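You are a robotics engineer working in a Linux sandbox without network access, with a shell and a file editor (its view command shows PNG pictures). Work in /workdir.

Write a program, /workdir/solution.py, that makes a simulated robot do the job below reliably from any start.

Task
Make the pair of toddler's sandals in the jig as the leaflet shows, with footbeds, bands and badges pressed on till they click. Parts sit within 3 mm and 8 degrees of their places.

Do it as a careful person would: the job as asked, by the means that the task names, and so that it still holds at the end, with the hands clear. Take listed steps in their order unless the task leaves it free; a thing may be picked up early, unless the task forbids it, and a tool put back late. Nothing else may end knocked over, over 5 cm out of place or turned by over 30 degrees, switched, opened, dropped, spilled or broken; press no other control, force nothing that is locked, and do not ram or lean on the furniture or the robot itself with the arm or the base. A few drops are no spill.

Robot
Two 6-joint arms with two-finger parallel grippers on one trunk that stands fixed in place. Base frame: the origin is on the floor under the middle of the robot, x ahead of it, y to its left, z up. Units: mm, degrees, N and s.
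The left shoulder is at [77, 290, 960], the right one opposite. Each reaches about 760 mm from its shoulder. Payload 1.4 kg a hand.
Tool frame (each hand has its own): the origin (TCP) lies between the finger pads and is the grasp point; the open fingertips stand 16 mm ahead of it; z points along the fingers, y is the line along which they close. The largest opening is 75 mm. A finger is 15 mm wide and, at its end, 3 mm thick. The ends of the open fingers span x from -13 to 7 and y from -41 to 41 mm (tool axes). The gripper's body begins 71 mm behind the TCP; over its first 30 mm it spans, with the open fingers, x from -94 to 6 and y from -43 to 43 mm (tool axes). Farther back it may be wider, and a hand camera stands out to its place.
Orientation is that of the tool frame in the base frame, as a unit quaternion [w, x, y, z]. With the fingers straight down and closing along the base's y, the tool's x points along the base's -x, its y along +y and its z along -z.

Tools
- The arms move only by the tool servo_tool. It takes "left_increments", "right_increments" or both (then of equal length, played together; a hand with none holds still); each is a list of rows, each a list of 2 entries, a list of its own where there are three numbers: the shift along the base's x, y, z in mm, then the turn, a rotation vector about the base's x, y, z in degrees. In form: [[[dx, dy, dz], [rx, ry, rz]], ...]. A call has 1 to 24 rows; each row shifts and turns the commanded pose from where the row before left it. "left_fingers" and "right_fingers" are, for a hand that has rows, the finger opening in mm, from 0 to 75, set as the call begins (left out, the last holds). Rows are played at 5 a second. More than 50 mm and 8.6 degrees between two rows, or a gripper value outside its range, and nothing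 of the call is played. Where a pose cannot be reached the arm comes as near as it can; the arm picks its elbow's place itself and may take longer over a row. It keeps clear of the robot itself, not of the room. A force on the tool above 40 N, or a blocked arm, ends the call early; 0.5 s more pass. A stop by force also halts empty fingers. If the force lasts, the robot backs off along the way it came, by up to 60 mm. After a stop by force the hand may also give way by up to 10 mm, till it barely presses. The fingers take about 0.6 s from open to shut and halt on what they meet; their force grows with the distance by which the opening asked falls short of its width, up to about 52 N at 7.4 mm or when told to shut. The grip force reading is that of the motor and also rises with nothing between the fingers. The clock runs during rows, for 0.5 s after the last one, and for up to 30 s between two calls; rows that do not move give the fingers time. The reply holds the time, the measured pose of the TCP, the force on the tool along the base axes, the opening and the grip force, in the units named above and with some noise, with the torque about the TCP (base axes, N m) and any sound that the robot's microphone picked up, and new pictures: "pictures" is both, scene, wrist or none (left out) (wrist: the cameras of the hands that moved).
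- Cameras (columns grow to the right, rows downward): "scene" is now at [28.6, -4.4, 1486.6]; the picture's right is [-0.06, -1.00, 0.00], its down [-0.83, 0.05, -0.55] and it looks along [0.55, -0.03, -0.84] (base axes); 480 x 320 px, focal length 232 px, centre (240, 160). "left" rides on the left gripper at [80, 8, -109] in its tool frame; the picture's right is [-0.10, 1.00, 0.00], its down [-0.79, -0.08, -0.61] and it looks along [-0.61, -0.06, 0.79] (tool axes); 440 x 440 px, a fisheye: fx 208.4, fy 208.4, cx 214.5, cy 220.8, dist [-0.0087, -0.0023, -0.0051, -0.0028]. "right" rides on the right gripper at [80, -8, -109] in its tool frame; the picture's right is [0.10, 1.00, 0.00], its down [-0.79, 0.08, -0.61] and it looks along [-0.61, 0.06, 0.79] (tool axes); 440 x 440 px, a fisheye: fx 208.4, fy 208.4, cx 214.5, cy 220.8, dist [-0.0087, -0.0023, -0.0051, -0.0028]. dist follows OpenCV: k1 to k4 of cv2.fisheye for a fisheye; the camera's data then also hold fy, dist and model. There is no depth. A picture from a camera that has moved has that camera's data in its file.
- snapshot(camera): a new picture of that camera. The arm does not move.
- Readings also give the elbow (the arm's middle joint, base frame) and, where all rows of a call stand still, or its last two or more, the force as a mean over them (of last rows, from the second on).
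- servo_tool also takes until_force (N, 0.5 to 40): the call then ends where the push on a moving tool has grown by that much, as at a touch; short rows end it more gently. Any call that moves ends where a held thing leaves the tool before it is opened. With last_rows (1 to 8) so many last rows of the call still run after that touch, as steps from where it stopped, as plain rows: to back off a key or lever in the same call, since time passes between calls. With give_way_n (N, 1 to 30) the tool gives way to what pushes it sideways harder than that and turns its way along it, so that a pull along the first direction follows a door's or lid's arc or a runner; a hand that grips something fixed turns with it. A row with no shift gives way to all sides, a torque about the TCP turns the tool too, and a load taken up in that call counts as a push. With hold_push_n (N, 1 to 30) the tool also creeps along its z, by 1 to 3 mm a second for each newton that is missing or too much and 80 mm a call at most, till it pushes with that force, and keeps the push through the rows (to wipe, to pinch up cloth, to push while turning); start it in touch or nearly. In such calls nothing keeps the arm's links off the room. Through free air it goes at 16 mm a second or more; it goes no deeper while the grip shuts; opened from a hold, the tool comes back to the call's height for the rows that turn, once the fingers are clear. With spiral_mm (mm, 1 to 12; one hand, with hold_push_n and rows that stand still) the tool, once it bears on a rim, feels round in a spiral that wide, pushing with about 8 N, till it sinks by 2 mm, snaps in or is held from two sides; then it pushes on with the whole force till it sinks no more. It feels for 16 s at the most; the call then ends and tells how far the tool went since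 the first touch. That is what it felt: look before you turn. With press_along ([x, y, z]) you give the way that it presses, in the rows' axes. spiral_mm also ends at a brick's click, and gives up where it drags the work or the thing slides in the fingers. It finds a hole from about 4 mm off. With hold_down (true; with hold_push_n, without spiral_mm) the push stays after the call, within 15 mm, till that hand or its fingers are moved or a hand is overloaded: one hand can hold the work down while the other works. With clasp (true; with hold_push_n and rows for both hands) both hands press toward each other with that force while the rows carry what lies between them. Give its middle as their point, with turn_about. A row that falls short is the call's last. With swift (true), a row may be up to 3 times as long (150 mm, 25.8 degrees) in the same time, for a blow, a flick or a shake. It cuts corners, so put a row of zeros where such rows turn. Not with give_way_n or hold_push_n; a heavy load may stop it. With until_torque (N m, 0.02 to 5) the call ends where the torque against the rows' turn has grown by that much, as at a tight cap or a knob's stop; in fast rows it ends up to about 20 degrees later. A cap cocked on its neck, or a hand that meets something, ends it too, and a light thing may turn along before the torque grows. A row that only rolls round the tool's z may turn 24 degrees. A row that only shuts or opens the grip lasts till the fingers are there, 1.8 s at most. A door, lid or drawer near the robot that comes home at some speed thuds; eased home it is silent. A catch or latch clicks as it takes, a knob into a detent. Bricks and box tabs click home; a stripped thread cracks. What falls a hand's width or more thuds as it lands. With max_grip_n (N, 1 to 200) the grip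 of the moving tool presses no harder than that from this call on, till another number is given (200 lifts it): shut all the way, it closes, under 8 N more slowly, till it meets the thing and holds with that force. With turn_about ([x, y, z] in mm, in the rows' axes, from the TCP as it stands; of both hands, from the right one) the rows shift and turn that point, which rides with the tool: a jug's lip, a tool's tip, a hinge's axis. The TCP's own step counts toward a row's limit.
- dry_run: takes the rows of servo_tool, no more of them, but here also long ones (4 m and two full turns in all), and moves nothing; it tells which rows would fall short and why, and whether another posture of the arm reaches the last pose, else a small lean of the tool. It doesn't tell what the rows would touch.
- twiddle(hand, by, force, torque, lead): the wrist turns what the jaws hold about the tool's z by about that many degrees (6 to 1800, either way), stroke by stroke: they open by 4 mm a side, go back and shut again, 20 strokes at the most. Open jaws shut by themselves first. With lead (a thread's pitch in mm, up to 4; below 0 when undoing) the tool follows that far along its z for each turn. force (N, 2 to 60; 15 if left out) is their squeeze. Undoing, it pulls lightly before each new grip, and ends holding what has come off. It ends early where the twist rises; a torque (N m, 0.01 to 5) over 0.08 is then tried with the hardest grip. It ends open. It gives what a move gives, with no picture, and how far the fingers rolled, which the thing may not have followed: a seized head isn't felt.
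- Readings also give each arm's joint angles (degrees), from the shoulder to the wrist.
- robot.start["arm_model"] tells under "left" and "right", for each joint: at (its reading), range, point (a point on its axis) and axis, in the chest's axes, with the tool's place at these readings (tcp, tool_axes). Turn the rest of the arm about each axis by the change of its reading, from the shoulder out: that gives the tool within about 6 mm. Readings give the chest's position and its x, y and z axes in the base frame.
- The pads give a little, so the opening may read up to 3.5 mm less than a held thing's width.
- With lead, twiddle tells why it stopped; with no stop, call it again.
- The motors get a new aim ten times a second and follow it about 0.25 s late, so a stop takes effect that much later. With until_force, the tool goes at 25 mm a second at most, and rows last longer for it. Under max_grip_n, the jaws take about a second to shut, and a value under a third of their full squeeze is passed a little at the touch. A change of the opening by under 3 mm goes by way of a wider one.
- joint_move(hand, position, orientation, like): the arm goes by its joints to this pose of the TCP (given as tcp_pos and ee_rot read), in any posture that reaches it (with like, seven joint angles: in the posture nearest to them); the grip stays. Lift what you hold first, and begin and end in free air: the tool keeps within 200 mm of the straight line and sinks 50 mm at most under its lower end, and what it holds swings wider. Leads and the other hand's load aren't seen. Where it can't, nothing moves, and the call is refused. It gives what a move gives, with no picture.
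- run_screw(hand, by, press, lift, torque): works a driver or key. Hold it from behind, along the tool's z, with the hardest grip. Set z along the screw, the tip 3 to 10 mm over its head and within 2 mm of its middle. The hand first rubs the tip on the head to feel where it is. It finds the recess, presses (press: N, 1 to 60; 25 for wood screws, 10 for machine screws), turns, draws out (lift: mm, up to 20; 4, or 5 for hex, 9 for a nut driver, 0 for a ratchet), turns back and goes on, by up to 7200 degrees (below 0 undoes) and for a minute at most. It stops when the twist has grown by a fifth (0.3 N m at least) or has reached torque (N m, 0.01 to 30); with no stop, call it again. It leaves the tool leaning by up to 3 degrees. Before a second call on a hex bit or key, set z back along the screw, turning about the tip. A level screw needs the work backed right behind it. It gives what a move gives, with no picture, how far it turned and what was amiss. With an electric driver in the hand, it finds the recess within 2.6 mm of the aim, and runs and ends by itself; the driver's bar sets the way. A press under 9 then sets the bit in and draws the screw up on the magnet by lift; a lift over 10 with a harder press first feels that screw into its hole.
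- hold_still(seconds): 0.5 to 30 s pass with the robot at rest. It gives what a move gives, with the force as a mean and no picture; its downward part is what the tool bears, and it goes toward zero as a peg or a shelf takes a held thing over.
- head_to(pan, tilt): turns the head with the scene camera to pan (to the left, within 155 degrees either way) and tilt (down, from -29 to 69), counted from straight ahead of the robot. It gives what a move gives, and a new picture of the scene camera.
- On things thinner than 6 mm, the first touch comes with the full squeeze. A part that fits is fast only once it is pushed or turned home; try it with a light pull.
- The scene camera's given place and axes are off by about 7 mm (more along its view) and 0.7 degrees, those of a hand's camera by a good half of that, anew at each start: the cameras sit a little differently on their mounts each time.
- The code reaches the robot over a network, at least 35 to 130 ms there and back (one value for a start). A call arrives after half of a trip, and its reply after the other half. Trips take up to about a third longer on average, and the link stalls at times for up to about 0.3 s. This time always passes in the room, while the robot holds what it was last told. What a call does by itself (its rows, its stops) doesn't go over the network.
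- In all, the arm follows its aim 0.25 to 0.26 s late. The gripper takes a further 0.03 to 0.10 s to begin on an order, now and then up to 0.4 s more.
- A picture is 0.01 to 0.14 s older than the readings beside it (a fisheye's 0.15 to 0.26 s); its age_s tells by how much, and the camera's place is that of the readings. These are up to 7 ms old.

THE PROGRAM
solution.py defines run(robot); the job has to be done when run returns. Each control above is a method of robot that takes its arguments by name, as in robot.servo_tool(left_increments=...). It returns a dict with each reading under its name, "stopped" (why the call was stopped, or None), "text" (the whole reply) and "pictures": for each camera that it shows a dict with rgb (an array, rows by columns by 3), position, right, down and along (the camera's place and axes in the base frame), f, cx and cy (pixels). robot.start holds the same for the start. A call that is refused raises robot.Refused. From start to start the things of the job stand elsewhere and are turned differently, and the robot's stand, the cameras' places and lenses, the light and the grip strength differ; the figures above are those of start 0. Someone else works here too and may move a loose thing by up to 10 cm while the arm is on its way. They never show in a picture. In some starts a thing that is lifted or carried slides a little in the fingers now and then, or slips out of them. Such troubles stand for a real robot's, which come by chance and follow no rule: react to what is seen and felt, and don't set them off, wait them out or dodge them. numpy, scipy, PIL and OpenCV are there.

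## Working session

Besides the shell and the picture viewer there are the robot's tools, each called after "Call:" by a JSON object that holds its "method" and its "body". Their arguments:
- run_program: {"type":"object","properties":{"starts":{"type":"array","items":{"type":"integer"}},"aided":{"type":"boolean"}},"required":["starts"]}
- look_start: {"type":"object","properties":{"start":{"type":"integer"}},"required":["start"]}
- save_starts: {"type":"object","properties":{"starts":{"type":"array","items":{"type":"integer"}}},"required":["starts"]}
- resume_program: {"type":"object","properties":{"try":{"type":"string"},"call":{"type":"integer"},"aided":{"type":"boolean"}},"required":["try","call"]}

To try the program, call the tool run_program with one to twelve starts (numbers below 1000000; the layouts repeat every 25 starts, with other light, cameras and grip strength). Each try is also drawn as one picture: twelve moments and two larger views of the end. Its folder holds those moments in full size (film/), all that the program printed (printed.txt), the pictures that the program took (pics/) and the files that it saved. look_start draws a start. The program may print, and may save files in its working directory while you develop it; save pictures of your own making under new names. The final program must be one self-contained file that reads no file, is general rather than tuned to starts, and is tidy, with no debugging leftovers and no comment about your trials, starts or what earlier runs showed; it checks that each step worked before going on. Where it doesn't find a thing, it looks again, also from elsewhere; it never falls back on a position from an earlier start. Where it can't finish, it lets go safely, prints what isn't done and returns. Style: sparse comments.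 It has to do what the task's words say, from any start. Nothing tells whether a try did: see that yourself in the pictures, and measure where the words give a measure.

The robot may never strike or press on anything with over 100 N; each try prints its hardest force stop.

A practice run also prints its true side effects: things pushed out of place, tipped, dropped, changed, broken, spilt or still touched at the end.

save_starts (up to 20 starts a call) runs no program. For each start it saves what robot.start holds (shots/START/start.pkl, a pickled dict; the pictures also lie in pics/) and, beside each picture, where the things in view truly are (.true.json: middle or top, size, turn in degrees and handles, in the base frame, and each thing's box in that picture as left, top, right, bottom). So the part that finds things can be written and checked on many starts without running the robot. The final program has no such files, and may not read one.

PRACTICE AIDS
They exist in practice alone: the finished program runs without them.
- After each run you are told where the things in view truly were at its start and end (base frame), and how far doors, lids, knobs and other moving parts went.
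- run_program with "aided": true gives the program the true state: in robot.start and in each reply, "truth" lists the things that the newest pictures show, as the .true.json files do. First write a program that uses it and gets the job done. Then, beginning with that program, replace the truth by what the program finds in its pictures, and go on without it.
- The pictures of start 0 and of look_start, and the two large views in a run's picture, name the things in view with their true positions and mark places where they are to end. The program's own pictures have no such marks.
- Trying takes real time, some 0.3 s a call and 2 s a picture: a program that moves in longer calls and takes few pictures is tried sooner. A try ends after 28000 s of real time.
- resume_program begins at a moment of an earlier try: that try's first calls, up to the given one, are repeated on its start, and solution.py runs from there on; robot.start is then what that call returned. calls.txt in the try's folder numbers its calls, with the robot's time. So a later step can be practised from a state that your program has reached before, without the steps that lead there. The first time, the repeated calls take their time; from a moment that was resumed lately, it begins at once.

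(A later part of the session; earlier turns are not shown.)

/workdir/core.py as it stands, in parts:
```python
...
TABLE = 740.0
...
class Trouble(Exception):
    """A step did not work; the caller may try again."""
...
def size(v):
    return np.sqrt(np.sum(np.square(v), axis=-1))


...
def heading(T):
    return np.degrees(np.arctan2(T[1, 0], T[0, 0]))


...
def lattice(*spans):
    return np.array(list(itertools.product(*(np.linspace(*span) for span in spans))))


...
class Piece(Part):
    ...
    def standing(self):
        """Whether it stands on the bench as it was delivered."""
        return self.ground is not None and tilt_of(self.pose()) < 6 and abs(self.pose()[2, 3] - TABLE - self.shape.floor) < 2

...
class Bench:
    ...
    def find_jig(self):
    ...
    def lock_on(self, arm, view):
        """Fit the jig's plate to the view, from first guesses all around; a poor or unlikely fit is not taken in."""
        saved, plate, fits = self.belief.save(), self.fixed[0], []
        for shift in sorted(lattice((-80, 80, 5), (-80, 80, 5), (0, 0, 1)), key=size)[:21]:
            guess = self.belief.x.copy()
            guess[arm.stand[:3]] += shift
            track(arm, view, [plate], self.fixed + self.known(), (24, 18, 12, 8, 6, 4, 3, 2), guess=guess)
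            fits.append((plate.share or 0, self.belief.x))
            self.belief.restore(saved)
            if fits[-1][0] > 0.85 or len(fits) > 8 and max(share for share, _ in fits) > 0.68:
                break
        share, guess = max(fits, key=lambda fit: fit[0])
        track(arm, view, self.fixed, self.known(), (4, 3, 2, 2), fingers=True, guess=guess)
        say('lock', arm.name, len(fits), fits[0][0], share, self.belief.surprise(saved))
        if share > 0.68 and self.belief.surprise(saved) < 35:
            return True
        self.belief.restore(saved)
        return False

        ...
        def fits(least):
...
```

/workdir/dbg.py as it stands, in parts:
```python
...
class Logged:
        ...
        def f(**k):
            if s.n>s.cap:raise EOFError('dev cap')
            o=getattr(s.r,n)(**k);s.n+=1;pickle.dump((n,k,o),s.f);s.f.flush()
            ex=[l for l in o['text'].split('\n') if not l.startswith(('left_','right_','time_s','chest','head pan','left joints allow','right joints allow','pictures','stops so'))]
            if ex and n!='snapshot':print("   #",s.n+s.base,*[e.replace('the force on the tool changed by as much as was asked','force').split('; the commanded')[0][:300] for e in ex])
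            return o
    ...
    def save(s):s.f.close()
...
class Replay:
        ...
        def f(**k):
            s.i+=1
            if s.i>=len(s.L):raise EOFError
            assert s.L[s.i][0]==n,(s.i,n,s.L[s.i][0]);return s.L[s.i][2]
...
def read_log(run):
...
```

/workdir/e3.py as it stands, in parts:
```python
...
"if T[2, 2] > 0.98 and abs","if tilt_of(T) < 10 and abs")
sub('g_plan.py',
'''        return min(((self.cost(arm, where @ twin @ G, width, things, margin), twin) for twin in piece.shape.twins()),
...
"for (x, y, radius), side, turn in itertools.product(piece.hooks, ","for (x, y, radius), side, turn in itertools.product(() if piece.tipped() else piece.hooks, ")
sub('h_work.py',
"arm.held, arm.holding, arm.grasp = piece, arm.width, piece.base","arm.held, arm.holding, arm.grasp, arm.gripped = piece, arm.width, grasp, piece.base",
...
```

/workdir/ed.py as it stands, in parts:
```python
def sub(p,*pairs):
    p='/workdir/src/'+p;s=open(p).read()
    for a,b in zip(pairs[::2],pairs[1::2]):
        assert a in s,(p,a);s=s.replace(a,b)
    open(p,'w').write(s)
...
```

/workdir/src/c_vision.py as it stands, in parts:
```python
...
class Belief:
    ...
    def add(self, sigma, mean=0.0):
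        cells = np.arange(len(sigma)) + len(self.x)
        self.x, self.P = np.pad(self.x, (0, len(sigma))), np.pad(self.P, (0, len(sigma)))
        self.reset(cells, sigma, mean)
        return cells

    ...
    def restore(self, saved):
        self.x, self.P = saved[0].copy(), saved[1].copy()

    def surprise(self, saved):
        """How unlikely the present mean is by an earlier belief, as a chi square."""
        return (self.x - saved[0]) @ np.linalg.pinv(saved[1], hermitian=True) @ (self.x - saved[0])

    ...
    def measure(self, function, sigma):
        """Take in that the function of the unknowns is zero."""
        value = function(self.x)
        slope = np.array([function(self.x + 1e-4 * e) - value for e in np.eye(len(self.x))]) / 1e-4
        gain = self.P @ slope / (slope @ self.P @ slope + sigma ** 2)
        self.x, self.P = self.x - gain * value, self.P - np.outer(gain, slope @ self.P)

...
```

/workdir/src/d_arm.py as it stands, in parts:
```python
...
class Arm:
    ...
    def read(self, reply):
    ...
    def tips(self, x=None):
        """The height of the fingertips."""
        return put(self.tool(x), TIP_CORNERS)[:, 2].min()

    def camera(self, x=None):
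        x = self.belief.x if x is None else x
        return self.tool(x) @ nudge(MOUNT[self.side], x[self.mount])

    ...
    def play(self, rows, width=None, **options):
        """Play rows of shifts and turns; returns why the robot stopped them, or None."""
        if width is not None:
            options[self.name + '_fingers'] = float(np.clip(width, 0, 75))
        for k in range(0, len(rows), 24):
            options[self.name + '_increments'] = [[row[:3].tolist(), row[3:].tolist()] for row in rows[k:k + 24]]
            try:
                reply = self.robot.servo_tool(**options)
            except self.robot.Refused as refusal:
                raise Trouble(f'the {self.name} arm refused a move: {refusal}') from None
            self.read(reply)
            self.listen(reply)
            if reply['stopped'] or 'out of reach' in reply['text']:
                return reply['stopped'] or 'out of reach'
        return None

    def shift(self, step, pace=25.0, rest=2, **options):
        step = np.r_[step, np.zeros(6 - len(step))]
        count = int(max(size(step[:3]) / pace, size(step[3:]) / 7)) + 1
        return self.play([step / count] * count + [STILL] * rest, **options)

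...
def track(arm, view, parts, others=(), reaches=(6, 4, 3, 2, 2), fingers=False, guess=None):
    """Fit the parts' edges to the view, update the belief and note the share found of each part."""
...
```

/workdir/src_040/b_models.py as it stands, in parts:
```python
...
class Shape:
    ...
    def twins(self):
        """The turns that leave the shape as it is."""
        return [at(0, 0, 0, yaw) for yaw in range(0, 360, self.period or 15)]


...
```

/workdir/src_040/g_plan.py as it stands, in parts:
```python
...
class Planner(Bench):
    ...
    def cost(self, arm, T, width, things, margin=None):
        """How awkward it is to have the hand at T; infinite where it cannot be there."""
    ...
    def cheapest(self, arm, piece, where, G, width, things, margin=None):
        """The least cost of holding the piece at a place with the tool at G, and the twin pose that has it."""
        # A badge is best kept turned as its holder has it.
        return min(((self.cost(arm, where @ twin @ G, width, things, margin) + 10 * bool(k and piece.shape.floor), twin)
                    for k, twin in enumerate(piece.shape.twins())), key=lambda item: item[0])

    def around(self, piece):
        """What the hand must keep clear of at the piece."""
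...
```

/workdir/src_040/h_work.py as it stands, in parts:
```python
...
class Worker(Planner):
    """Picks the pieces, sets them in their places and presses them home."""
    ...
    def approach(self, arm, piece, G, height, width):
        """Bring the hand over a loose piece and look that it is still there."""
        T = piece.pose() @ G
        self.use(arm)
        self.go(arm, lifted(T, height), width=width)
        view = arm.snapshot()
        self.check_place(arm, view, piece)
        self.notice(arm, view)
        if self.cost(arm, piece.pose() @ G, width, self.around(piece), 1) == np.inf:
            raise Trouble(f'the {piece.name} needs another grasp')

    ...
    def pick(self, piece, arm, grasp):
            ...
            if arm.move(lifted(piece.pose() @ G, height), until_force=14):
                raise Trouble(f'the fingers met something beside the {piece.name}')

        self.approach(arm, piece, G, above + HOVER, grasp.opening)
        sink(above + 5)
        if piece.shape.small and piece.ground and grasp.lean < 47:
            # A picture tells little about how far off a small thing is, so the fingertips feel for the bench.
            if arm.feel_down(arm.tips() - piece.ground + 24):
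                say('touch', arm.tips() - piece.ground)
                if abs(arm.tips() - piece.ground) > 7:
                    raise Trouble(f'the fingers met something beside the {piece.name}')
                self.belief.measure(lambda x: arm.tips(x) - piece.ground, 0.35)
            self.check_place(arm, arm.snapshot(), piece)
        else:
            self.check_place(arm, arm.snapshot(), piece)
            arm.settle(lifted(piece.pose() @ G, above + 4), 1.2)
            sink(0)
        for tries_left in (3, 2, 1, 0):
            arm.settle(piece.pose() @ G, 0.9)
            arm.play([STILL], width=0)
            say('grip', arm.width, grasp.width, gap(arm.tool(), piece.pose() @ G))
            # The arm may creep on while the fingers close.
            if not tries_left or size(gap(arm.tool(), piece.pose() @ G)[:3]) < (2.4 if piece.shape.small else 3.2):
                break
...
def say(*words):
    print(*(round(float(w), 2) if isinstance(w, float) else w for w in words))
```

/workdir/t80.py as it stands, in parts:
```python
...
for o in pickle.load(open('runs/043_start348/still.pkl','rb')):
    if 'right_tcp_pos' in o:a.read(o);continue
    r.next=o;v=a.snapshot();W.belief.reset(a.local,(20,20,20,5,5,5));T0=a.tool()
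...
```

```bash
cd /workdir; sed -n 316,346p runs/027_start182/out.txt | cut -c1-200; echo; grep -n -A32 "plan left star" runs/035_start257/printed.txt | cut -c1-200 | head -80; echo; cat runs/040_start332/printed.txt; for d in runs/04[01]_start*; do echo $d $(grep -c "beside the left star" $d/printed.txt) $(grep -c "beside the right flower" $d/printed.txt); done
```

```text
inspect right high band 0.96 0.43 [-0.23 -0.22 -0.19 -0.09 -0.03  0.06]
== checkpoint 434 left star badge
plan left star badge right 4 20.25 5 False
confirm left star badge 0.12 [ 238.52 -139.96  758.5 ] tint 0.0
resight left star badge []
the left star badge is not where it was
resight left star badge [(np.float64(0.89), np.float64(1.5), array([ 231.04, -139.27,  751.  ]))]
plan left star badge left 4 20.25 5 False
confirm left star badge 0 [ 231.04 -140.15  758.5 ] tint 0.0
resight left star badge []
the left star badge is not where it was
resight left star badge [(np.float64(0.91), np.float64(1.47), array([ 231.2 , -138.92,  751.  ]))]
plan left star badge right -5 20.25 5 False
confirm left star badge 0.82 [ 231.48 -140.29  758.5 ] tint 0.8940419
   # 450 stopped in row 12 (right hand): force
   # 451 stopped in row 3 (right hand): force
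touch 1.67
confirm left star badge 0.64 [ 231.6  -140.39  758.51] tint 0.847375
grip 19.1 20.25 [-0.7  -0.37 -0.99 -0.2   0.14 -0.08]
refit left star badge 0.95 None [-0.44 -0.03 -0.31  0.23 -0.04 -0.49]
watch {'jig': 0.94, 'rim': None, 'left footbed': 1.0, 'right footbed': 0.97, 'left low band': 1.0, 'right low band': 0.71, 'left high band': 0.95, 'right high band': 0.9} [ 0.17  0.94 -0.01 -0.03 -0.2
refit left star badge 0.91 None [-0.45 -0.03 -0.32  0.23 -0.04 -0.49]
watch {'jig': 0.96, 'rim': None, 'left footbed': 0.98, 'right footbed': 0.99, 'left low band': 0.78, 'right low band': 0.77, 'left high band': 0.91, 'right high band': 0.89} [-0.22  0.56 -0.08 -0.16 -
   near [-0.41 -0.42  9.61 -0.14 -0.02  0.21]
   # 463 heard: snap stopped in row 11 (right hand): force
   miss [-0.15  0.9  -0.55  0.33  0.09  0.16] -0.49 [0.3 0.2 0.7] 1
watch {'jig': 0.93, 'rim': None, 'left footbed': 0.98, 'right footbed': 0.97, 'left low band': 0.61, 'right low band': 0.76, 'left high band': 0.92, 'right high band': 0.92} [ 0.45 -0.01 -0.68 -0.18 -
refit left star badge 0.95 None [ 0.14  0.13  0.09  0.    0.   -0.23]
inspect left star badge 0.95 0.27 [ 0.15  0.15  0.09  0.    0.   -0.24]
== checkpoint 466 right flower badge
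plan right flower badge right 4 22.0 5 False

265:plan left star badge right 45 20.92 5 False
266-confirm left star badge 0.74 [ 218.25845991 -132.84758342  758.49189192] tint (np.float64(1.0), np.float32(0.89141333))
267-touch 1.96
268-confirm left star badge 0.54 [ 219.55609854 -135.28305853  758.43958566] tint (np.float64(1.0), np.float32(0.8594057))
269-resight left star badge [(np.float64(0.72), np.float64(5.66), array([ 218.19212111, -131.60202503,  751.        ]))]
270-confirm left star badge 0.47 [ 219.7504895  -135.53062457  758.46264428] tint (np.float64(1.0), np.float32(0.85817015))
271-the left star badge is not where it was
272-watch {'jig': 0.98, 'rim': None, 'left footbed': 1.0, 'right footbed': 1.0, 'left low band': None, 'right low band': 0.86, 'left high band': 0.38, 'right high band': 0.84} [-0.24322619 -0.34964161
273-watch {'jig': 1.0, 'rim': None, 'left footbed': None, 'right footbed': 1.0, 'left low band': None, 'right low band': None, 'left high band': None, 'right high band': None} [ 0.05897217  0.04396474
274-watch {'jig': 0.98, 'rim': 0.67, 'left footbed': 1.0, 'right footbed': 0.98, 'left low band': None, 'right low band': 0.91, 'left high band': None, 'right high band': 0.96} [-1.2510808  -0.2294812
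275-watch {'jig': 0.96, 'rim': None, 'left footbed': 1.0, 'right footbed': 1.0, 'left low band': None, 'right low band': 0.95, 'left high band': None, 'right high band': 0.95} [-0.58236418 -0.79305176
276-hunt left star badge 4 False 0.9 0.92 [ 218.5331737  -133.26866779  759.43451682] 0.0 [ 218.4682212  -131.87979656  765.45608872] [-0.1386816  -0.10450408 -0.98480775]
277:plan left star badge right 45 20.92 5 False
278-confirm left star badge 0.7 [ 218.42638699 -132.8232125   758.48718162] tint (np.float64(1.0), np.float32(0.89434236))
279-touch 1.79
280-confirm left star badge 0.52 [ 219.31638698 -134.76827928  758.45560189] tint (np.float64(1.0), np.float32(0.85348725))
281-resight left star badge [(np.float64(0.72), np.float64(5.62), array([ 217.22901552, -130.778832  ,  751.        ]))]
282-confirm left star badge 0.45 [ 216.48079162 -132.66205386  758.50791766] tint (np.float64(1.0), np.float32(0.87228626))
283-the left star badge is not where it was
284-watch {'jig': 0.96, 'rim': None, 'left footbed': 1.0, 'right footbed': 1.0, 'left low band': None, 'right low band': 0.84, 'left high band': 0.69, 'right high band': 0.85} [-0.26958862 -0.43627706
285-watch {'jig': 1.0, 'rim': None, 'left footbed': None, 'right footbed': 1.0, 'left low band': None, 'right low band': None, 'left high band': None, 'right high band': None} [ 0.26254124 -0.37746479
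286-watch {'jig': 0.98, 'rim': 0.68, 'left footbed': 1.0, 'right footbed': 0.98, 'left low band': None, 'right low band': 0.92, 'left high band': None, 'right high band': 0.97} [-0.24248956 -0.7704097
287-watch {'jig': 0.96, 'rim': None, 'left footbed': 1.0, 'right footbed': 1.0, 'left low band': None, 'right low band': 0.94, 'left high band': None, 'right high band': 0.95} [-0.49750077 -0.40797474
288-hunt left star badge 4 False 0.92 0.93 [ 217.85772282 -132.28466922  760.603867  ] -143.0 [ 218.23149739 -132.09189612  758.77841551] [0.04687051 0.12593031 0.99093123]
289-confirm left star badge 0.87 [ 218.61680671 -133.43063189  758.50120393] tint (np.float64(1.0), np.float32(0.9225683))
290:plan left star badge left -5 20.92 5 False
291-confirm left star badge 0.95 [ 218.8454372  -133.53741974  758.53523703] tint (np.float64(1.0), np.float32(0.8864667))
292-touch 2.1
293-confirm left star badge 0.9 [ 219.00255363 -133.33825047  758.5251183 ] tint (np.float64(1.0), np.float32(0.9111719))
294-grip 19.9 20.92 [ 0.91320034 -1.21692515  1.6657142  -0.09496524 -0.23959155 -0.43343869]
295-refit left star badge 0.97 None [ 0.58580893 -0.11173243  0.31247446 -0.00451837  0.01297505 -0.03688918]
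296-watch {'jig': 0.97, 'rim': None, 'left footbed': 1.0, 'right footbed': 1.0, 'left low band': 0.71, 'right low band': 0.72, 'left high band': 0.84, 'right high band': 0.98} [-0.14762364  0.25406065
297-refit left star badge 0.98 None [ 0.58694379 -0.11164102  0.31330932 -0.00451674  0.01320455 -0.03691312]
298-watch {'jig': 0.97, 'rim': np.float64(0.0), 'left footbed': 1.0, 'right footbed': 0.99, 'left low band': 0.77, 'right low band': 0.72, 'left high band': 0.83, 'right high band': 0.96} [-0.09977961
299-   near 0 [-0.07483072 -0.47636187  9.65973431 -0.22037537  0.16133069  0.29729083]
300-   miss [-0.50870124 -0.03346961 -0.71548149 -0.3191809   0.11439848  0.4354752 ] -0.65 [0.7 0.6 1.3] 1 -0.67
301-watch {'jig': 0.97, 'rim': None, 'left footbed': 1.0, 'right footbed': 0.99, 'left low band': 0.76, 'right low band': 0.7, 'left high band': 0.94, 'right high band': 1.0} [ 0.51141281  0.32546528 
302-refit left star badge 0.98 None [ 0.0557342   0.12661673  0.04751648 -0.01841913 -0.00028306  0.16516981]
303-inspect left star badge 0.98 0.19 [ 5.72827357e-02  1.37098086e-01  4.75391745e-02 -1.91215644e-02
304-  1.21484733e-05  1.65694455e-01]
305-watch {'jig': 0.96, 'rim': None, 'left footbed': 0.97, 'right footbed': 0.89, 'left low band': 0.78, 'right low band': 0.42, 'left high band': 0.88, 'right high band': 0.98} [-0.11544493 -0.275315
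306-pressed left star badge [47.9661774  48.27358786 62.0014327  57.79364627 90.09089191 -0.65675442] [-0.2  0.6  1. ] 1
307-watch {'jig': 0.92, 'rim': None, 'left footbed': 0.97, 'right footbed': 0.89, 'left low band': 0.75, 'right low band': 0.94, 'left high band': 0.91, 'right high band': 0.94} [ 0.38643441  0.299198
308-refit left star badge 0.89 None [ 0.0901584  -0.10811842  0.04622165  0.00190838  0.00267517 -0.02965099]
309-inspect left star badge 0.89 0.17 [ 0.10282117 -0.1206283   0.04995342  0.00245196  0.00360858 -0.03126858]
310-plan right flower badge right -14 22.0 5 False
311-confirm right flower badge 0.89 [216.84426444 -72.44485144 758.49486886] tint (np.float64(1.0), np.float32(0.94632494))
312-touch 1.5
313-confirm right flower badge 0.8 [216.37265128 -72.07252572 758.48479903] tint (np.float64(1.0), np.float32(0.94989306))
314-grip 21.0 22.0 [-0.81136265  0.11889946  0.70205371  0.09334833  0.14640751  0.05612909]
315-refit right flower badge 0.95 None [-0.69551645 -0.01615147 -0.4205416   0.0106625   0.14021637  0.01087052]
316-watch {'jig': 0.98, 'rim': None, 'left footbed': 0.92, 'right footbed': 1.0, 'left low band': 0.75, 'right low band': 0.8, 'left high band': 0.91, 'right high band': 0.97} [ 1.20682219  0.16129736
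317-refit right flower badge 0.93 None [-0.69896733 -0.01657581 -0.42274876  0.01083769  0.1399133   0.01048128]
318-watch {'jig': 0.98, 'rim': None, 'left footbed': 0.94, 'right footbed': 1.0, 'left low band': 0.65, 'right low band': 0.06, 'left high band': 0.95, 'right high band': 1.0} [ 1.02107541  0.57077699
319-   near 0 [ 0.20194337 -0.51448914  8.17830879 -0.32113763 -0.01873715 -0.02448242]
320-   miss [ 0.37260672 -0.35439233  0.23523178 -0.10579388  0.20412193 -0.17167921] 0.28 [-4.5 -1.5  0.5] 1 0.79
321-watch {'jig': 0.97, 'rim': None, 'left footbed': 0.92, 'right footbed': 1.0, 'left low band': 0.8, 'right low band': 0.52, 'left high band': 0.94, 'right high band': 0.99} [ 0.95336864  0.31466453
322-refit right flower badge 0.97 None [-0.05490839  0.02022471 -0.02787511  0.00393905  0.02316532 -0.03136739]

the left star badge needs another grasp
Both sandals are made.
runs/040_start330 0 0
runs/040_start331 0 0
runs/040_start332 0 0
runs/040_start333 0 0
runs/040_start334 0 0
runs/040_start335 0 0
runs/040_start336 0 0
runs/040_start337 0 0
runs/040_start338 0 0
runs/040_start339 0 0
runs/040_start340 0 0
runs/040_start341 0 0
runs/041_start342 1 0
runs/041_start343 0 0
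runs/041_start344 0 0
runs/041_start345 0 0
runs/041_start346 0 0
runs/041_start347 0 0
runs/041_start348 0 0
runs/041_start349 0 0
runs/041_start350 0 0
runs/041_start351 0 0
runs/041_start352 1 0
runs/041_start353 2 0
```

```bash
cd /workdir; grep -l "beside the left star" runs/03*_start*/out.txt runs/035*/printed.txt | head -20; for f in $(grep -l "beside the left star" runs/03[069]*_start*/out.txt runs/035*/printed.txt | head -6); do echo $f; grep -B7 -m1 "beside the left star" $f | cut -c1-170; done; grep -n "HOLDER" src/b_models.py; grep -n -A14 "def badge_shape" src/b_models.py
```

```text
runs/036_start277/out.txt
runs/036_start284/out.txt
runs/036_start292/out.txt
runs/039_start277/out.txt
runs/039_start279/out.txt
runs/039_start303/out.txt
runs/039_start310/out.txt
runs/036_start277/out.txt
inspect right high band 0.94 0.49 [-0.22 -0.17 -0.3  -0.06 -0.06  0.11]
== checkpoint 414 left star badge
plan left star badge left 12 20.92 5 False
confirm left star badge 0.95 [264.27  15.14 758.5 ] tint (np.float64(1.0), np.float32(0.8950096))
   # 421 stopped in row 24 (left hand): force
   # 422 stopped in row 4 (left hand): force
touch -16.78
the fingers met something beside the left star badge
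runs/036_start284/out.txt
inspect right high band 0.97 0.73 [-0.43 -0.18 -0.42 -0.05 -0.09  0.07]
== checkpoint 462 left star badge
plan left star badge right 12 20.92 5 False
confirm left star badge 0.86 [ 267.46 -137.99  758.5 ] tint (np.float64(1.0), np.float32(0.90924615))
   # 466 stopped in row 24 (right hand): force
   # 467 stopped in row 3 (right hand): force
touch -17.21
the fingers met something beside the left star badge
runs/036_start292/out.txt
inspect right high band 0.88 0.71 [ 0.24 -0.36 -0.52 -0.04 -0.03  0.13]
== checkpoint 528 left star badge
plan left star badge left 12 20.92 5 False
confirm left star badge 0.95 [268.91 -31.53 758.5 ] tint (np.float64(1.0), np.float32(0.9030087))
   # 533 stopped in row 23 (left hand): force
   # 534 stopped in row 5 (left hand): force
touch -16.25
the fingers met something beside the left star badge
runs/039_start277/out.txt
inspect right high band 0.94 0.41 [-0.12 -0.11 -0.3  -0.04 -0.07  0.11]
== checkpoint 442 left star badge
plan left star badge left 12 20.92 5 False
confirm left star badge 0.97 [264.3   14.96 758.5 ] tint (np.float64(1.0), np.float32(0.8953101))
   # 449 stopped in row 23 (left hand): force
   # 450 stopped in row 4 (left hand): force
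touch -16.68
the fingers met something beside the left star badge
runs/039_start279/out.txt
the left star badge needs another grasp
confirm left star badge 0.87 [374.03  37.02 747.16] tint (np.float64(1.0), np.float32(0.8871853))
plan left star badge left 34 20.92 5 False
confirm left star badge 0.7 [374.26  37.36 747.03] tint (np.float64(1.0), np.float32(0.9550087))
   # 456 stopped in row 8 (left hand): force
   # 457 stopped in row 6 (left hand): force
touch 18.6
the fingers met something beside the left star badge
runs/039_start303/out.txt
inspect right high band 0.98 0.84 [-0.48 -0.25 -0.12 -0.03 -0.18  0.3 ]
== checkpoint 449 left star badge
plan left star badge right 12 20.92 5 False
confirm left star badge 0.88 [ 256.1  -125.38  758.5 ] tint (np.float64(1.0), np.float32(0.9047361))
   # 453 stopped in row 23 (right hand): force
   # 454 stopped in row 3 (right hand): force
touch -16.08
the fingers met something beside the left star badge
193:HOLDER = Shape('grey', [Prism([box(0, 0, 31, 102)], 0, 16.5)])
153:def badge_shape(colour, lobes, notch):
154-    a = np.arange(6 * lobes) * np.pi / 3 / lobes
155-    reach = notch + (11 - notch) * np.abs(np.cos(a * lobes / 2)) ** (lobes < 6 and 1.5 or 0.8)
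156-    outline = np.c_[np.sin(a), -np.cos(a)] * reach[:, None]
157-    layers = [Prism([outline * scale], low, high) for scale, low, high in ((0.85, 6, 8.5), (1, 8.5, 12.5), (0.8, 12.5, 15))]
158-    return Shape(colour, layers + [Prism([circle(0, 0, 3.5, 12)], 0, 6)], 360 // lobes, 1, floor=11, rests=(44, 180))
159-
160-
161-def rim_shape(side):
162-    return Shape('rim', [Prism([mirrored(widened(RIM, 6.25), side), mirrored(RIM, side)[::-1]], 0, RIM_HEIGHT)], step=3)
163-
164-
165-def gripper_shape(width):
166-    back = np.array([(0, 17), (2.5, 16), (7, -2), (9.5, -20), (19, -38), (27, -48), (27, -60), (0, -60)])[::-1]
167-    blade = [(17, -6.5), (0, -20.5), (-27, -45), (-60, -80), (-60, 7), (17, 7)][::-1]
```

```bash
cd /workdir; cat > e8.py <<'E'
from ed import *
sub('g_plan.py','''        # A badge is best kept turned as its holder has it.
        return min(((self.cost(arm, where @ twin @ G, width, things, margin) + 10 * bool(k and piece.shape.floor), twin)
                    for k, twin in enumerate(piece.shape.twins())), key=lambda item: item[0])
''','''        # A badge is best kept turned as its holder has it.
        kept = piece.shape.floor and piece.standing() and (margin or self.margin) > 2
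        return min(((self.cost(arm, where @ twin @ G, width, things, margin) + 10 * bool(k and piece.shape.floor), twin)
                    for k, twin in enumerate(piece.shape.twins()[:1 if kept else None])), key=lambda item: item[0])
''')
sub('h_work.py','''                say('touch', arm.tips() - piece.ground)
                if abs(arm.tips() - piece.ground) > 7:
                    raise Trouble(f'the fingers met something beside the {piece.name}')
                self.belief.measure(lambda x: arm.tips(x) - piece.ground, 0.35)
''','''                say('touch', arm.tips() - piece.ground)
                level = min((piece.ground, TABLE), key=lambda z: abs(arm.tips() - z))
                if abs(arm.tips() - level) > 7:
                    raise Trouble(f'the fingers met something beside the {piece.name}')
                self.belief.measure(lambda x: arm.tips(x) - level, 0.35)
                if level < piece.ground:
                    arm.shift((0, 0, piece.ground - level + 2), pace=5)
''')
E
python3 e8.py; python3 build.py; grep -n -A4 "def twins" src/b_models.py
cat > calev2.py <<'E'
"""new calibration on exact logs"""
from dbg import *
class F(Fake):
    Refused=RuntimeError
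    def snapshot(s,camera):return s.next
for d in sys.argv[1:]:
    d=d.replace('runs/','')
    try:L,b=read_log(d)
    except Exception:continue
    if b:continue
    log=[];core.say=lambda *w:log.append(w)
    r=F(L[0][2]);W=Worker(r);r.next=[o for n,k,o in L if n=='snapshot' and k['camera']=='scene'][0];r.head_to=None
    try:W.find_jig()
    except TypeError:print(d,'NO JIG');continue
    t=[t['centre'] for t in L[0][2].get('truth',[]) if 'star' in t['name']]
    line=f"{d} jig {(W.jig[:2,3]-np.add(t[0][:2],(176,30.6))).round() if t else ''} {heading(W.jig):.0f} "
    cnt={'left':0,'right':0};A={a.name:a for a in W.arms}
    for n,k,o in L[1:60]:
        if n=='snapshot':
            c=k['camera']
            if c=='scene' or cnt[c]==6:continue
            r.next=o;a=A[c];v=a.snapshot()
            if not cnt[c]:track(a,v,[],reaches=(12,10,8,6,4,3,2,2),fingers=True);line+='| '
            cnt[c]+=1;ok=W.lock_on(a,v);w=log[-1];line+=f"{'' if ok else 'REJ'}{'' if w[2]==1 else f'({w[2]})'}{w[4]*100:.0f}/{w[5]:.0f} "
        elif 'right_tcp_pos' in o:
            for a in W.arms:
                if a.name+'_increments' in k:a.read(o)
    print(line,flush=True)
E
export OMP_NUM_THREADS=1; ls -d runs/030_* runs/036_* runs/039_* runs/027_* runs/042_* > l.txt; wc -l l.txt; (python3 calev2.py $(sed -n '1~2p' l.txt) > c1.txt 2>&1 & python3 calev2.py $(sed -n '2~2p' l.txt) > c2.txt 2>&1; wait); cat c1.txt c2.txt | sort | cut -c1-200
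```

```text
115:    def twins(self):
116-        """The turns that leave the shape as it is."""
117-        return [at(0, 0, 0, yaw) for yaw in range(0, 360, self.period or 15)]
118-
119-
50 l.txt
027_start176 jig [23.  8.] -1 | 92/3 94/2 93/3 92/1 (9)80/10 (9)82/3 | 100/8 95/12 96/8 (9)75/1 97/5 93/3 
027_start182 jig [16. -9.] 0 | 100/3 95/6 100/2 100/2 96/4 97/3 | 96/2 92/4 90/3 95/3 92/5 100/4 
027_start186 jig [ 2. -6.] 1 | 99/1 98/4 98/6 94/0 99/3 94/3 | 97/0 85/2 99/2 99/2 100/3 98/7 
027_start187 jig [8. 5.] -1 | 100/2 99/3 (7)85/4 100/3 100/1 100/1 | 96/1 91/5 100/2 87/3 96/2 100/2 
027_start188 jig [6. 1.] 1 | 94/1 89/3 92/2 93/4 (9)84/3 92/1 | 92/3 91/3 86/2 (2)86/4 93/2 92/4 
027_start189 jig [19.  1.] 0 | 96/5 93/10 99/2 (9)75/4 95/2 94/0 | 90/3 (9)75/4 (9)85/3 88/2 91/2 96/1 
027_start190 jig [2. 9.] 1 | 93/5 92/7 99/1 93/2 (9)74/3 99/1 | 91/2 (9)75/3 96/4 89/1 99/3 96/3 
027_start191 jig [11. 13.] -1 | 100/3 96/6 96/5 96/2 99/2 100/1 | 97/1 (9)81/4 100/2 97/1 (2)85/3 100/2 
027_start192 jig [2. 2.] -1 | 100/2 98/4 100/1 100/2 92/3 100/1 | 99/3 87/1 100/7 97/7 96/5 100/3 
027_start193 jig [  1. -13.] 1 | 93/1 92/4 (9)70/4 94/2 92/1 96/2 | 94/1 (9)70/4 95/2 96/3 88/3 95/1 
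027_start196 jig [0. 5.] 0 | 93/3 (9)83/3 (9)83/3 93/2 94/1 94/1 | 90/5 (9)79/6 91/2 (9)72/9 92/8 92/4 
027_start199 jig [9. 9.] -1 | 91/1 (9)72/4 REJ(21)67/3 (9)69/4 89/6 REJ(21)67/5 | 93/2 (9)81/2 (9)83/4 (9)80/3 (9)84/1 92/2 
030_start225 jig [-2. -2.] -1 | 98/1 94/6 93/1 99/1 98/3 98/7 | 92/1 87/4 86/1 96/3 90/4 93/3 
030_start227 jig [-2. -5.] 0 | 99/1 89/1 91/6 95/1 96/2 99/0 | 100/1 96/2 88/2 100/0 92/3 100/3 
030_start228 jig [-3.  4.] 0 | 100/2 97/4 97/4 99/3 96/1 100/1 | 99/3 (9)84/4 93/5 97/2 100/3 97/1 
030_start229 jig [-12.  -2.] -1 | 98/1 97/2 100/2 99/3 99/1 100/1 | 94/1 REJ(21)65/3 94/2 100/5 92/7 99/1 
030_start230 jig [22.  0.] -2 | 97/2 98/3 98/3 95/1 97/2 100/1 | 97/4 89/4 (9)71/3 (9)71/2 94/3 99/2 
030_start231 jig [ 8. -2.] 0 | 96/1 94/4 (9)81/3 100/2 99/2 100/1 | 96/1 94/4 100/3 96/3 (9)85/3 100/3 
030_start233 jig [16. 10.] 1 | 94/2 REJ(21)66/5 (9)76/5 96/3 97/2 99/3 | 93/1 92/3 (9)80/7 (9)77/3 (9)77/7 (9)72/1 
030_start234 jig [-3.  1.] -1 | 100/6 87/13 94/3 (9)79/3 97/5 100/3 | 97/1 (9)84/2 97/2 100/4 (9)80/1 93/3 
030_start235 jig [17. -1.] 0 | 93/2 91/2 98/4 98/1 95/1 95/0 | 95/2 90/3 95/3 98/5 (2)86/3 95/1 
030_start244 jig [-0. -5.] 0 | 98/2 92/5 90/5 100/2 100/3 100/2 | 98/1 87/4 97/3 97/1 100/3 98/4 
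030_start245 jig [ 9. -8.] 0 | 98/2 97/3 (9)78/3 96/4 100/1 95/0 | 96/2 REJ(21)57/4 (9)74/6 99/2 93/1 99/1 
030_start247 jig [9. 1.] 0 | 97/1 92/4 99/4 99/5 (9)75/2 99/1 | 96/2 (9)85/3 95/3 94/6 99/3 92/6 
036_start251 jig [4. 1.] -1 | 87/1 86/3 93/3 94/1 91/1 86/1 | 100/5 89/10 91/5 94/1 98/3 94/1 
036_start261 jig [13. 13.] 1 | 96/1 94/2 98/2 94/2 97/2 95/2 | 96/1 93/3 100/3 (9)80/8 96/5 96/4 
036_start271 jig [-7. -1.] 1 | 92/3 (9)83/5 (9)81/2 (9)84/4 96/2 95/1 | 87/5 (9)80/7 90/8 89/10 88/7 91/1 
036_start276 jig [-8.  9.] -1 | (9)83/1 95/2 90/2 94/0 90/3 94/1 | 100/5 94/7 97/3 97/2 91/2 96/1 
036_start277 jig [-0. -6.] -1 | 98/1 91/2 93/1 100/1 100/1 98/1 | 100/1 91/3 (9)83/2 100/1 100/3 95/3 
036_start279 jig [20. 12.] 0 | 99/2 91/4 100/2 96/1 99/1 100/1 | 98/3 89/2 93/6 100/4 (9)78/7 92/5 
036_start284 jig [ 2. -2.] 1 | 100/6 87/13 99/2 (9)76/4 99/5 REJ93/49 | 99/1 87/2 98/1 (9)79/2 100/4 98/2 
036_start288 jig [18.  7.] 0 | 95/3 89/4 92/1 92/3 (9)79/1 91/1 | 93/3 92/3 (9)79/6 95/1 90/2 92/4 
036_start292 jig [4. 0.] 0 | 100/1 92/4 100/2 100/2 94/5 100/1 | 99/3 (9)84/3 96/1 100/4 95/11 100/4 
036_start299 jig [6. 7.] 1 | 91/1 (9)78/3 (9)72/4 (9)73/2 90/8 88/3 | 90/1 (9)72/4 89/1 (9)75/3 86/5 86/5 
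036_start301 jig [-2.  8.] -1 | (9)81/1 94/3 90/2 93/2 87/1 95/1 | 100/5 95/8 95/4 92/3 94/2 94/24 
036_start326 jig [ 4. 16.] -1 | (9)83/2 86/3 94/2 93/1 95/1 90/1 | 100/7 90/9 (9)73/3 96/4 92/4 100/0 
039_start277 jig [-0. -6.] -1 | 99/1 91/2 93/3 95/1 100/1 97/0 | 100/1 89/2 (9)84/1 100/1 94/5 100/3 
039_start279 jig [20. 12.] 0 | 99/2 91/4 100/1 96/2 99/2 100/1 | 98/3 95/3 91/8 100/4 (9)83/8 92/3 
039_start284 jig [ 2. -2.] 1 | 100/6 87/15 96/3 (9)74/4 96/5 97/2 | 99/1 (2)86/2 98/1 100/4 (9)79/1 97/4 
039_start288 jig [18.  7.] 0 | 96/3 89/5 92/4 (9)83/2 94/2 92/3 | 93/3 92/1 (9)80/6 93/1 90/1 93/6 
039_start299 jig [6. 7.] 1 | 92/1 (9)79/2 (9)74/4 (9)71/1 (9)70/6 86/2 | 91/2 (9)71/4 86/2 (9)74/2 86/6 89/5 
039_start303 jig [-8.  2.] -1 | 99/1 (9)85/4 94/5 87/3 97/6 98/2 | 94/4 (9)73/6 87/7 94/2 (9)73/3 100/2 
039_start305 jig [15.  9.] 0 | 97/2 99/3 97/2 93/5 98/1 100/1 | 99/5 87/3 98/9 (9)78/1 (9)77/1 100/2 
039_start310 jig [5. 6.] 2 | 95/2 90/3 92/1 100/1 97/3 99/0 | 98/3 93/2 95/3 97/5 85/6 94/2 
039_start315 jig [16. -2.] 0 | 96/6 87/8 95/1 99/2 (9)72/4 98/1 | 92/2 93/4 99/3 96/4 (9)80/3 99/3 
039_start319 jig [-7. 11.] 0 | 100/3 86/3 95/3 95/5 100/1 100/1 | 94/1 (9)84/3 97/2 100/2 92/2 95/5 
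039_start320 jig [0. 6.] 2 | 98/2 95/4 (9)80/2 94/8 100/1 98/1 | 97/1 REJ(21)58/6 (9)78/5 99/3 94/2 99/1 
039_start322 jig [-4. -7.] -1 | 98/1 96/6 97/3 100/1 96/1 94/4 | 94/4 87/4 99/2 91/3 94/6 97/1 
042_start346 jig [20. -2.] 1 | 96/7 (9)79/4 (9)81/1 86/6 94/2 92/1 | (5)90/4 (9)82/6 (9)83/18 93/6 94/1 93/5 
042_start348 jig [3. 1.] 0 | (4)98/8 92/9 REJ(5)93/309 88/4 100/2 97/1 | 94/1 (9)82/3 100/2 95/3 (3)86/10 100/2 
```

```bash
cd /workdir; cat > t82.py <<'E'
from dbg import *
class F(Fake):
    Refused=RuntimeError
    def snapshot(s,camera):return s.next
core.say=lambda *w:0
for d in sys.argv[1:]:
    d=d.replace('runs/','');L,b=read_log(d)
    if b:continue
    r=F(L[0][2]);W=Worker(r);r.next=[o for n,k,o in L if n=='snapshot' and k['camera']=='scene'][0];W.find_jig();line=d
    cnt={'left':0,'right':0};A={a.name:a for a in W.arms}
    for n,k,o in L[1:60]:
        if n=='snapshot':
            c=k['camera']
            if c=='scene' or cnt[c]==2:continue
            r.next=o;a=A[c];v=a.snapshot()
            if not cnt[c]:track(a,v,[],reaches=(12,10,8,6,4,3,2,2),fingers=True)
            cnt[c]+=1;saved=W.belief.save();fits=[]
            for shift in sorted(lattice((-80,80,5),(-80,80,5),(0,0,1)),key=size)[:21]:
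                g=W.belief.x.copy();g[a.stand[:3]]+=shift;track(a,v,W.fixed[:1],W.fixed,(24,18,12,8,6,4,3,2),guess=g);fits.append((W.fixed[0].share or 0,a.camera()[:3,3],W.belief.surprise(saved)));W.belief.restore(saved)
            b=max(fits,key=lambda f:f[0]);bad=[f for f in fits if size(f[1]-b[1])>8];w=max(bad,key=lambda f:f[0],default=(0,b[1],0))
            line+=f' | {b[0]:.2f} n{21-len(bad)} false {w[0]:.2f} d{size(w[1]-b[1]):.0f} chi{w[2]:.0f}';W.lock_on(a,v)
        elif 'right_tcp_pos' in o:
            for a in W.arms:
                if a.name+'_increments' in k:a.read(o)
    print(line,flush=True)
E
export OMP_NUM_THREADS=1; (python3 t82.py $(sed -n '1~4p' l.txt) > c1.txt 2>&1 & python3 t82.py $(sed -n '2~4p' l.txt) > c2.txt 2>&1; wait); cat c1.txt c2.txt | sort | cut -c1-200
```

```text
027_start176 | 0.92 n12 false 0.57 d10 chi1 | 0.94 n21 false 0.00 d0 chi0 | 1.00 n18 false 0.43 d36 chi3 | 0.95 n21 false 0.00 d0 chi0
027_start182 | 1.00 n17 false 0.32 d81 chi14 | 0.96 n21 false 0.00 d0 chi0 | 0.96 n18 false 0.24 d67 chi6 | 0.92 n21 false 0.00 d0 chi0
027_start188 | 0.94 n18 false 0.26 d65 chi9 | 0.92 n21 false 0.00 d0 chi0 | 0.92 n13 false 0.23 d34 chi11 | 0.91 n21 false 0.00 d0 chi0
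027_start189 | 0.96 n18 false 0.31 d83 chi13 | 0.94 n21 false 0.00 d0 chi0 | 0.90 n14 false 0.21 d59 chi6 | 0.76 n21 false 0.00 d0 chi0
027_start192 | 1.00 n17 false 0.32 d40 chi6 | 0.98 n21 false 0.00 d0 chi0 | 0.99 n15 false 0.27 d32 chi4 | 0.89 n21 false 0.00 d0 chi0
027_start193 | 0.93 n20 false 0.21 d53 chi9 | 0.93 n21 false 0.00 d0 chi0 | 0.94 n18 false 0.20 d45 chi9 | 0.70 n21 false 0.00 d0 chi0
030_start225 | 0.98 n17 false 0.42 d22 chi2 | 0.94 n21 false 0.00 d0 chi0 | 0.93 n17 false 0.45 d13 chi1 | 0.89 n21 false 0.00 d0 chi0
030_start227 | 0.99 n18 false 0.26 d38 chi7 | 0.91 n21 false 0.00 d0 chi0 | 1.00 n18 false 0.33 d76 chi15 | 0.97 n21 false 0.00 d0 chi0
030_start230 | 0.98 n12 false 0.29 d38 chi2 | 0.99 n21 false 0.00 d0 chi0 | 0.97 n13 false 0.29 d43 chi4 | 0.89 n21 false 0.00 d0 chi0
030_start231 | 0.96 n16 false 0.37 d39 chi3 | 0.95 n21 false 0.00 d0 chi0 | 0.96 n20 false 0.51 d17 chi1 | 0.94 n21 false 0.00 d0 chi0
030_start235 | 0.93 n14 false 0.51 d12 chi2 | 0.91 n21 false 0.00 d0 chi0 | 0.95 n18 false 0.29 d56 chi6 | 0.90 n21 false 0.00 d0 chi0
030_start244 | 0.98 n19 false 0.34 d45 chi7 | 0.94 n21 false 0.00 d0 chi0 | 0.98 n19 false 0.25 d41 chi9 | 0.88 n21 false 0.00 d0 chi0
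036_start251 | 0.87 n20 false 0.08 d31 chi1 | 0.87 n21 false 0.00 d0 chi0 | 1.00 n21 false 0.00 d0 chi0 | 0.90 n21 false 0.00 d0 chi0
036_start261 | 0.96 n13 false 0.39 d94 chi15 | 0.96 n21 false 0.00 d0 chi0 | 0.96 n17 false 0.49 d17 chi0 | 0.94 n21 false 0.00 d0 chi0
036_start277 | 0.98 n18 false 0.27 d41 chi7 | 0.94 n21 false 0.00 d0 chi0 | 1.00 n18 false 0.36 d11 chi0 | 0.92 n21 false 0.00 d0 chi0
036_start279 | 0.99 n13 false 0.27 d48 chi2 | 0.92 n21 false 0.00 d0 chi0 | 0.98 n18 false 0.28 d59 chi5 | 0.90 n21 false 0.00 d0 chi0
036_start292 | 1.00 n17 false 0.31 d69 chi15 | 0.92 n21 false 0.00 d0 chi0 | 0.99 n14 false 0.28 d47 chi5 | 0.84 n21 false 0.00 d0 chi0
036_start299 | 0.91 n14 false 0.50 d12 chi1 | 0.79 n21 false 0.00 d0 chi0 | 0.90 n19 false 0.46 d18 chi1 | 0.72 n21 false 0.00 d0 chi0
039_start277 | 0.99 n18 false 0.27 d41 chi7 | 0.91 n21 false 0.00 d0 chi0 | 1.00 n18 false 0.46 d12 chi0 | 0.91 n21 false 0.00 d0 chi0
039_start279 | 0.99 n13 false 0.23 d55 chi3 | 0.91 n21 false 0.00 d0 chi0 | 0.98 n18 false 0.25 d53 chi6 | 0.95 n21 false 0.00 d0 chi0
039_start299 | 0.92 n13 false 0.45 d22 chi2 | 0.79 n21 false 0.00 d0 chi0 | 0.92 n19 false 0.46 d18 chi1 | 0.71 n21 false 0.00 d0 chi0
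039_start303 | 0.99 n21 false 0.00 d0 chi0 | 0.85 n21 false 0.00 d0 chi0 | 0.94 n17 false 0.27 d60 chi15 | 0.73 n21 false 0.00 d0 chi0
039_start315 | 0.96 n15 false 0.46 d64 chi16 | 0.90 n21 false 0.00 d0 chi0 | 0.93 n9 false 0.54 d61 chi22 | 0.95 n21 false 0.00 d0 chi0
039_start319 | 1.00 n18 false 0.40 d38 chi7 | 0.87 n21 false 0.00 d0 chi0 | 0.94 n17 false 0.51 d9 chi1 | 0.84 n21 false 0.00 d0 chi0
042_start346 | 0.97 n12 false 0.55 d22 chi5 | 0.79 n21 false 0.00 d0 chi0 | 0.90 n7 false 0.45 d59 chi9 | 0.84 n21 false 0.00 d0 chi0
042_start348 | 0.98 n9 false 0.47 d60 chi26 | 0.94 n21 false 0.00 d0 chi0 | 0.94 n21 false 0.00 d0 chi0 | 0.82 n21 false 0.00 d0 chi0
```

```bash
cd /workdir; sed -i 's/in fits) > 0.68/in fits) > 0.62/; s/if share > 0.68 and/if share > 0.62 and/' src/f_bench.py; python3 build.py; cp -r src src_046; cp core.py core_046.py; cat sol_dev.py; cp sol_dev.py solution.py
```

```text
import sys; sys.path.insert(0,'/workdir')
from exp import *
@harness
def run(W,r):
    try:
        for p in W.pieces:
            if not p.done:dump(W,r,p.name);W.fit(p)
    except Trouble as e:print('GAVE UP',e)
    dump(W,r,'end');W.finish()
```

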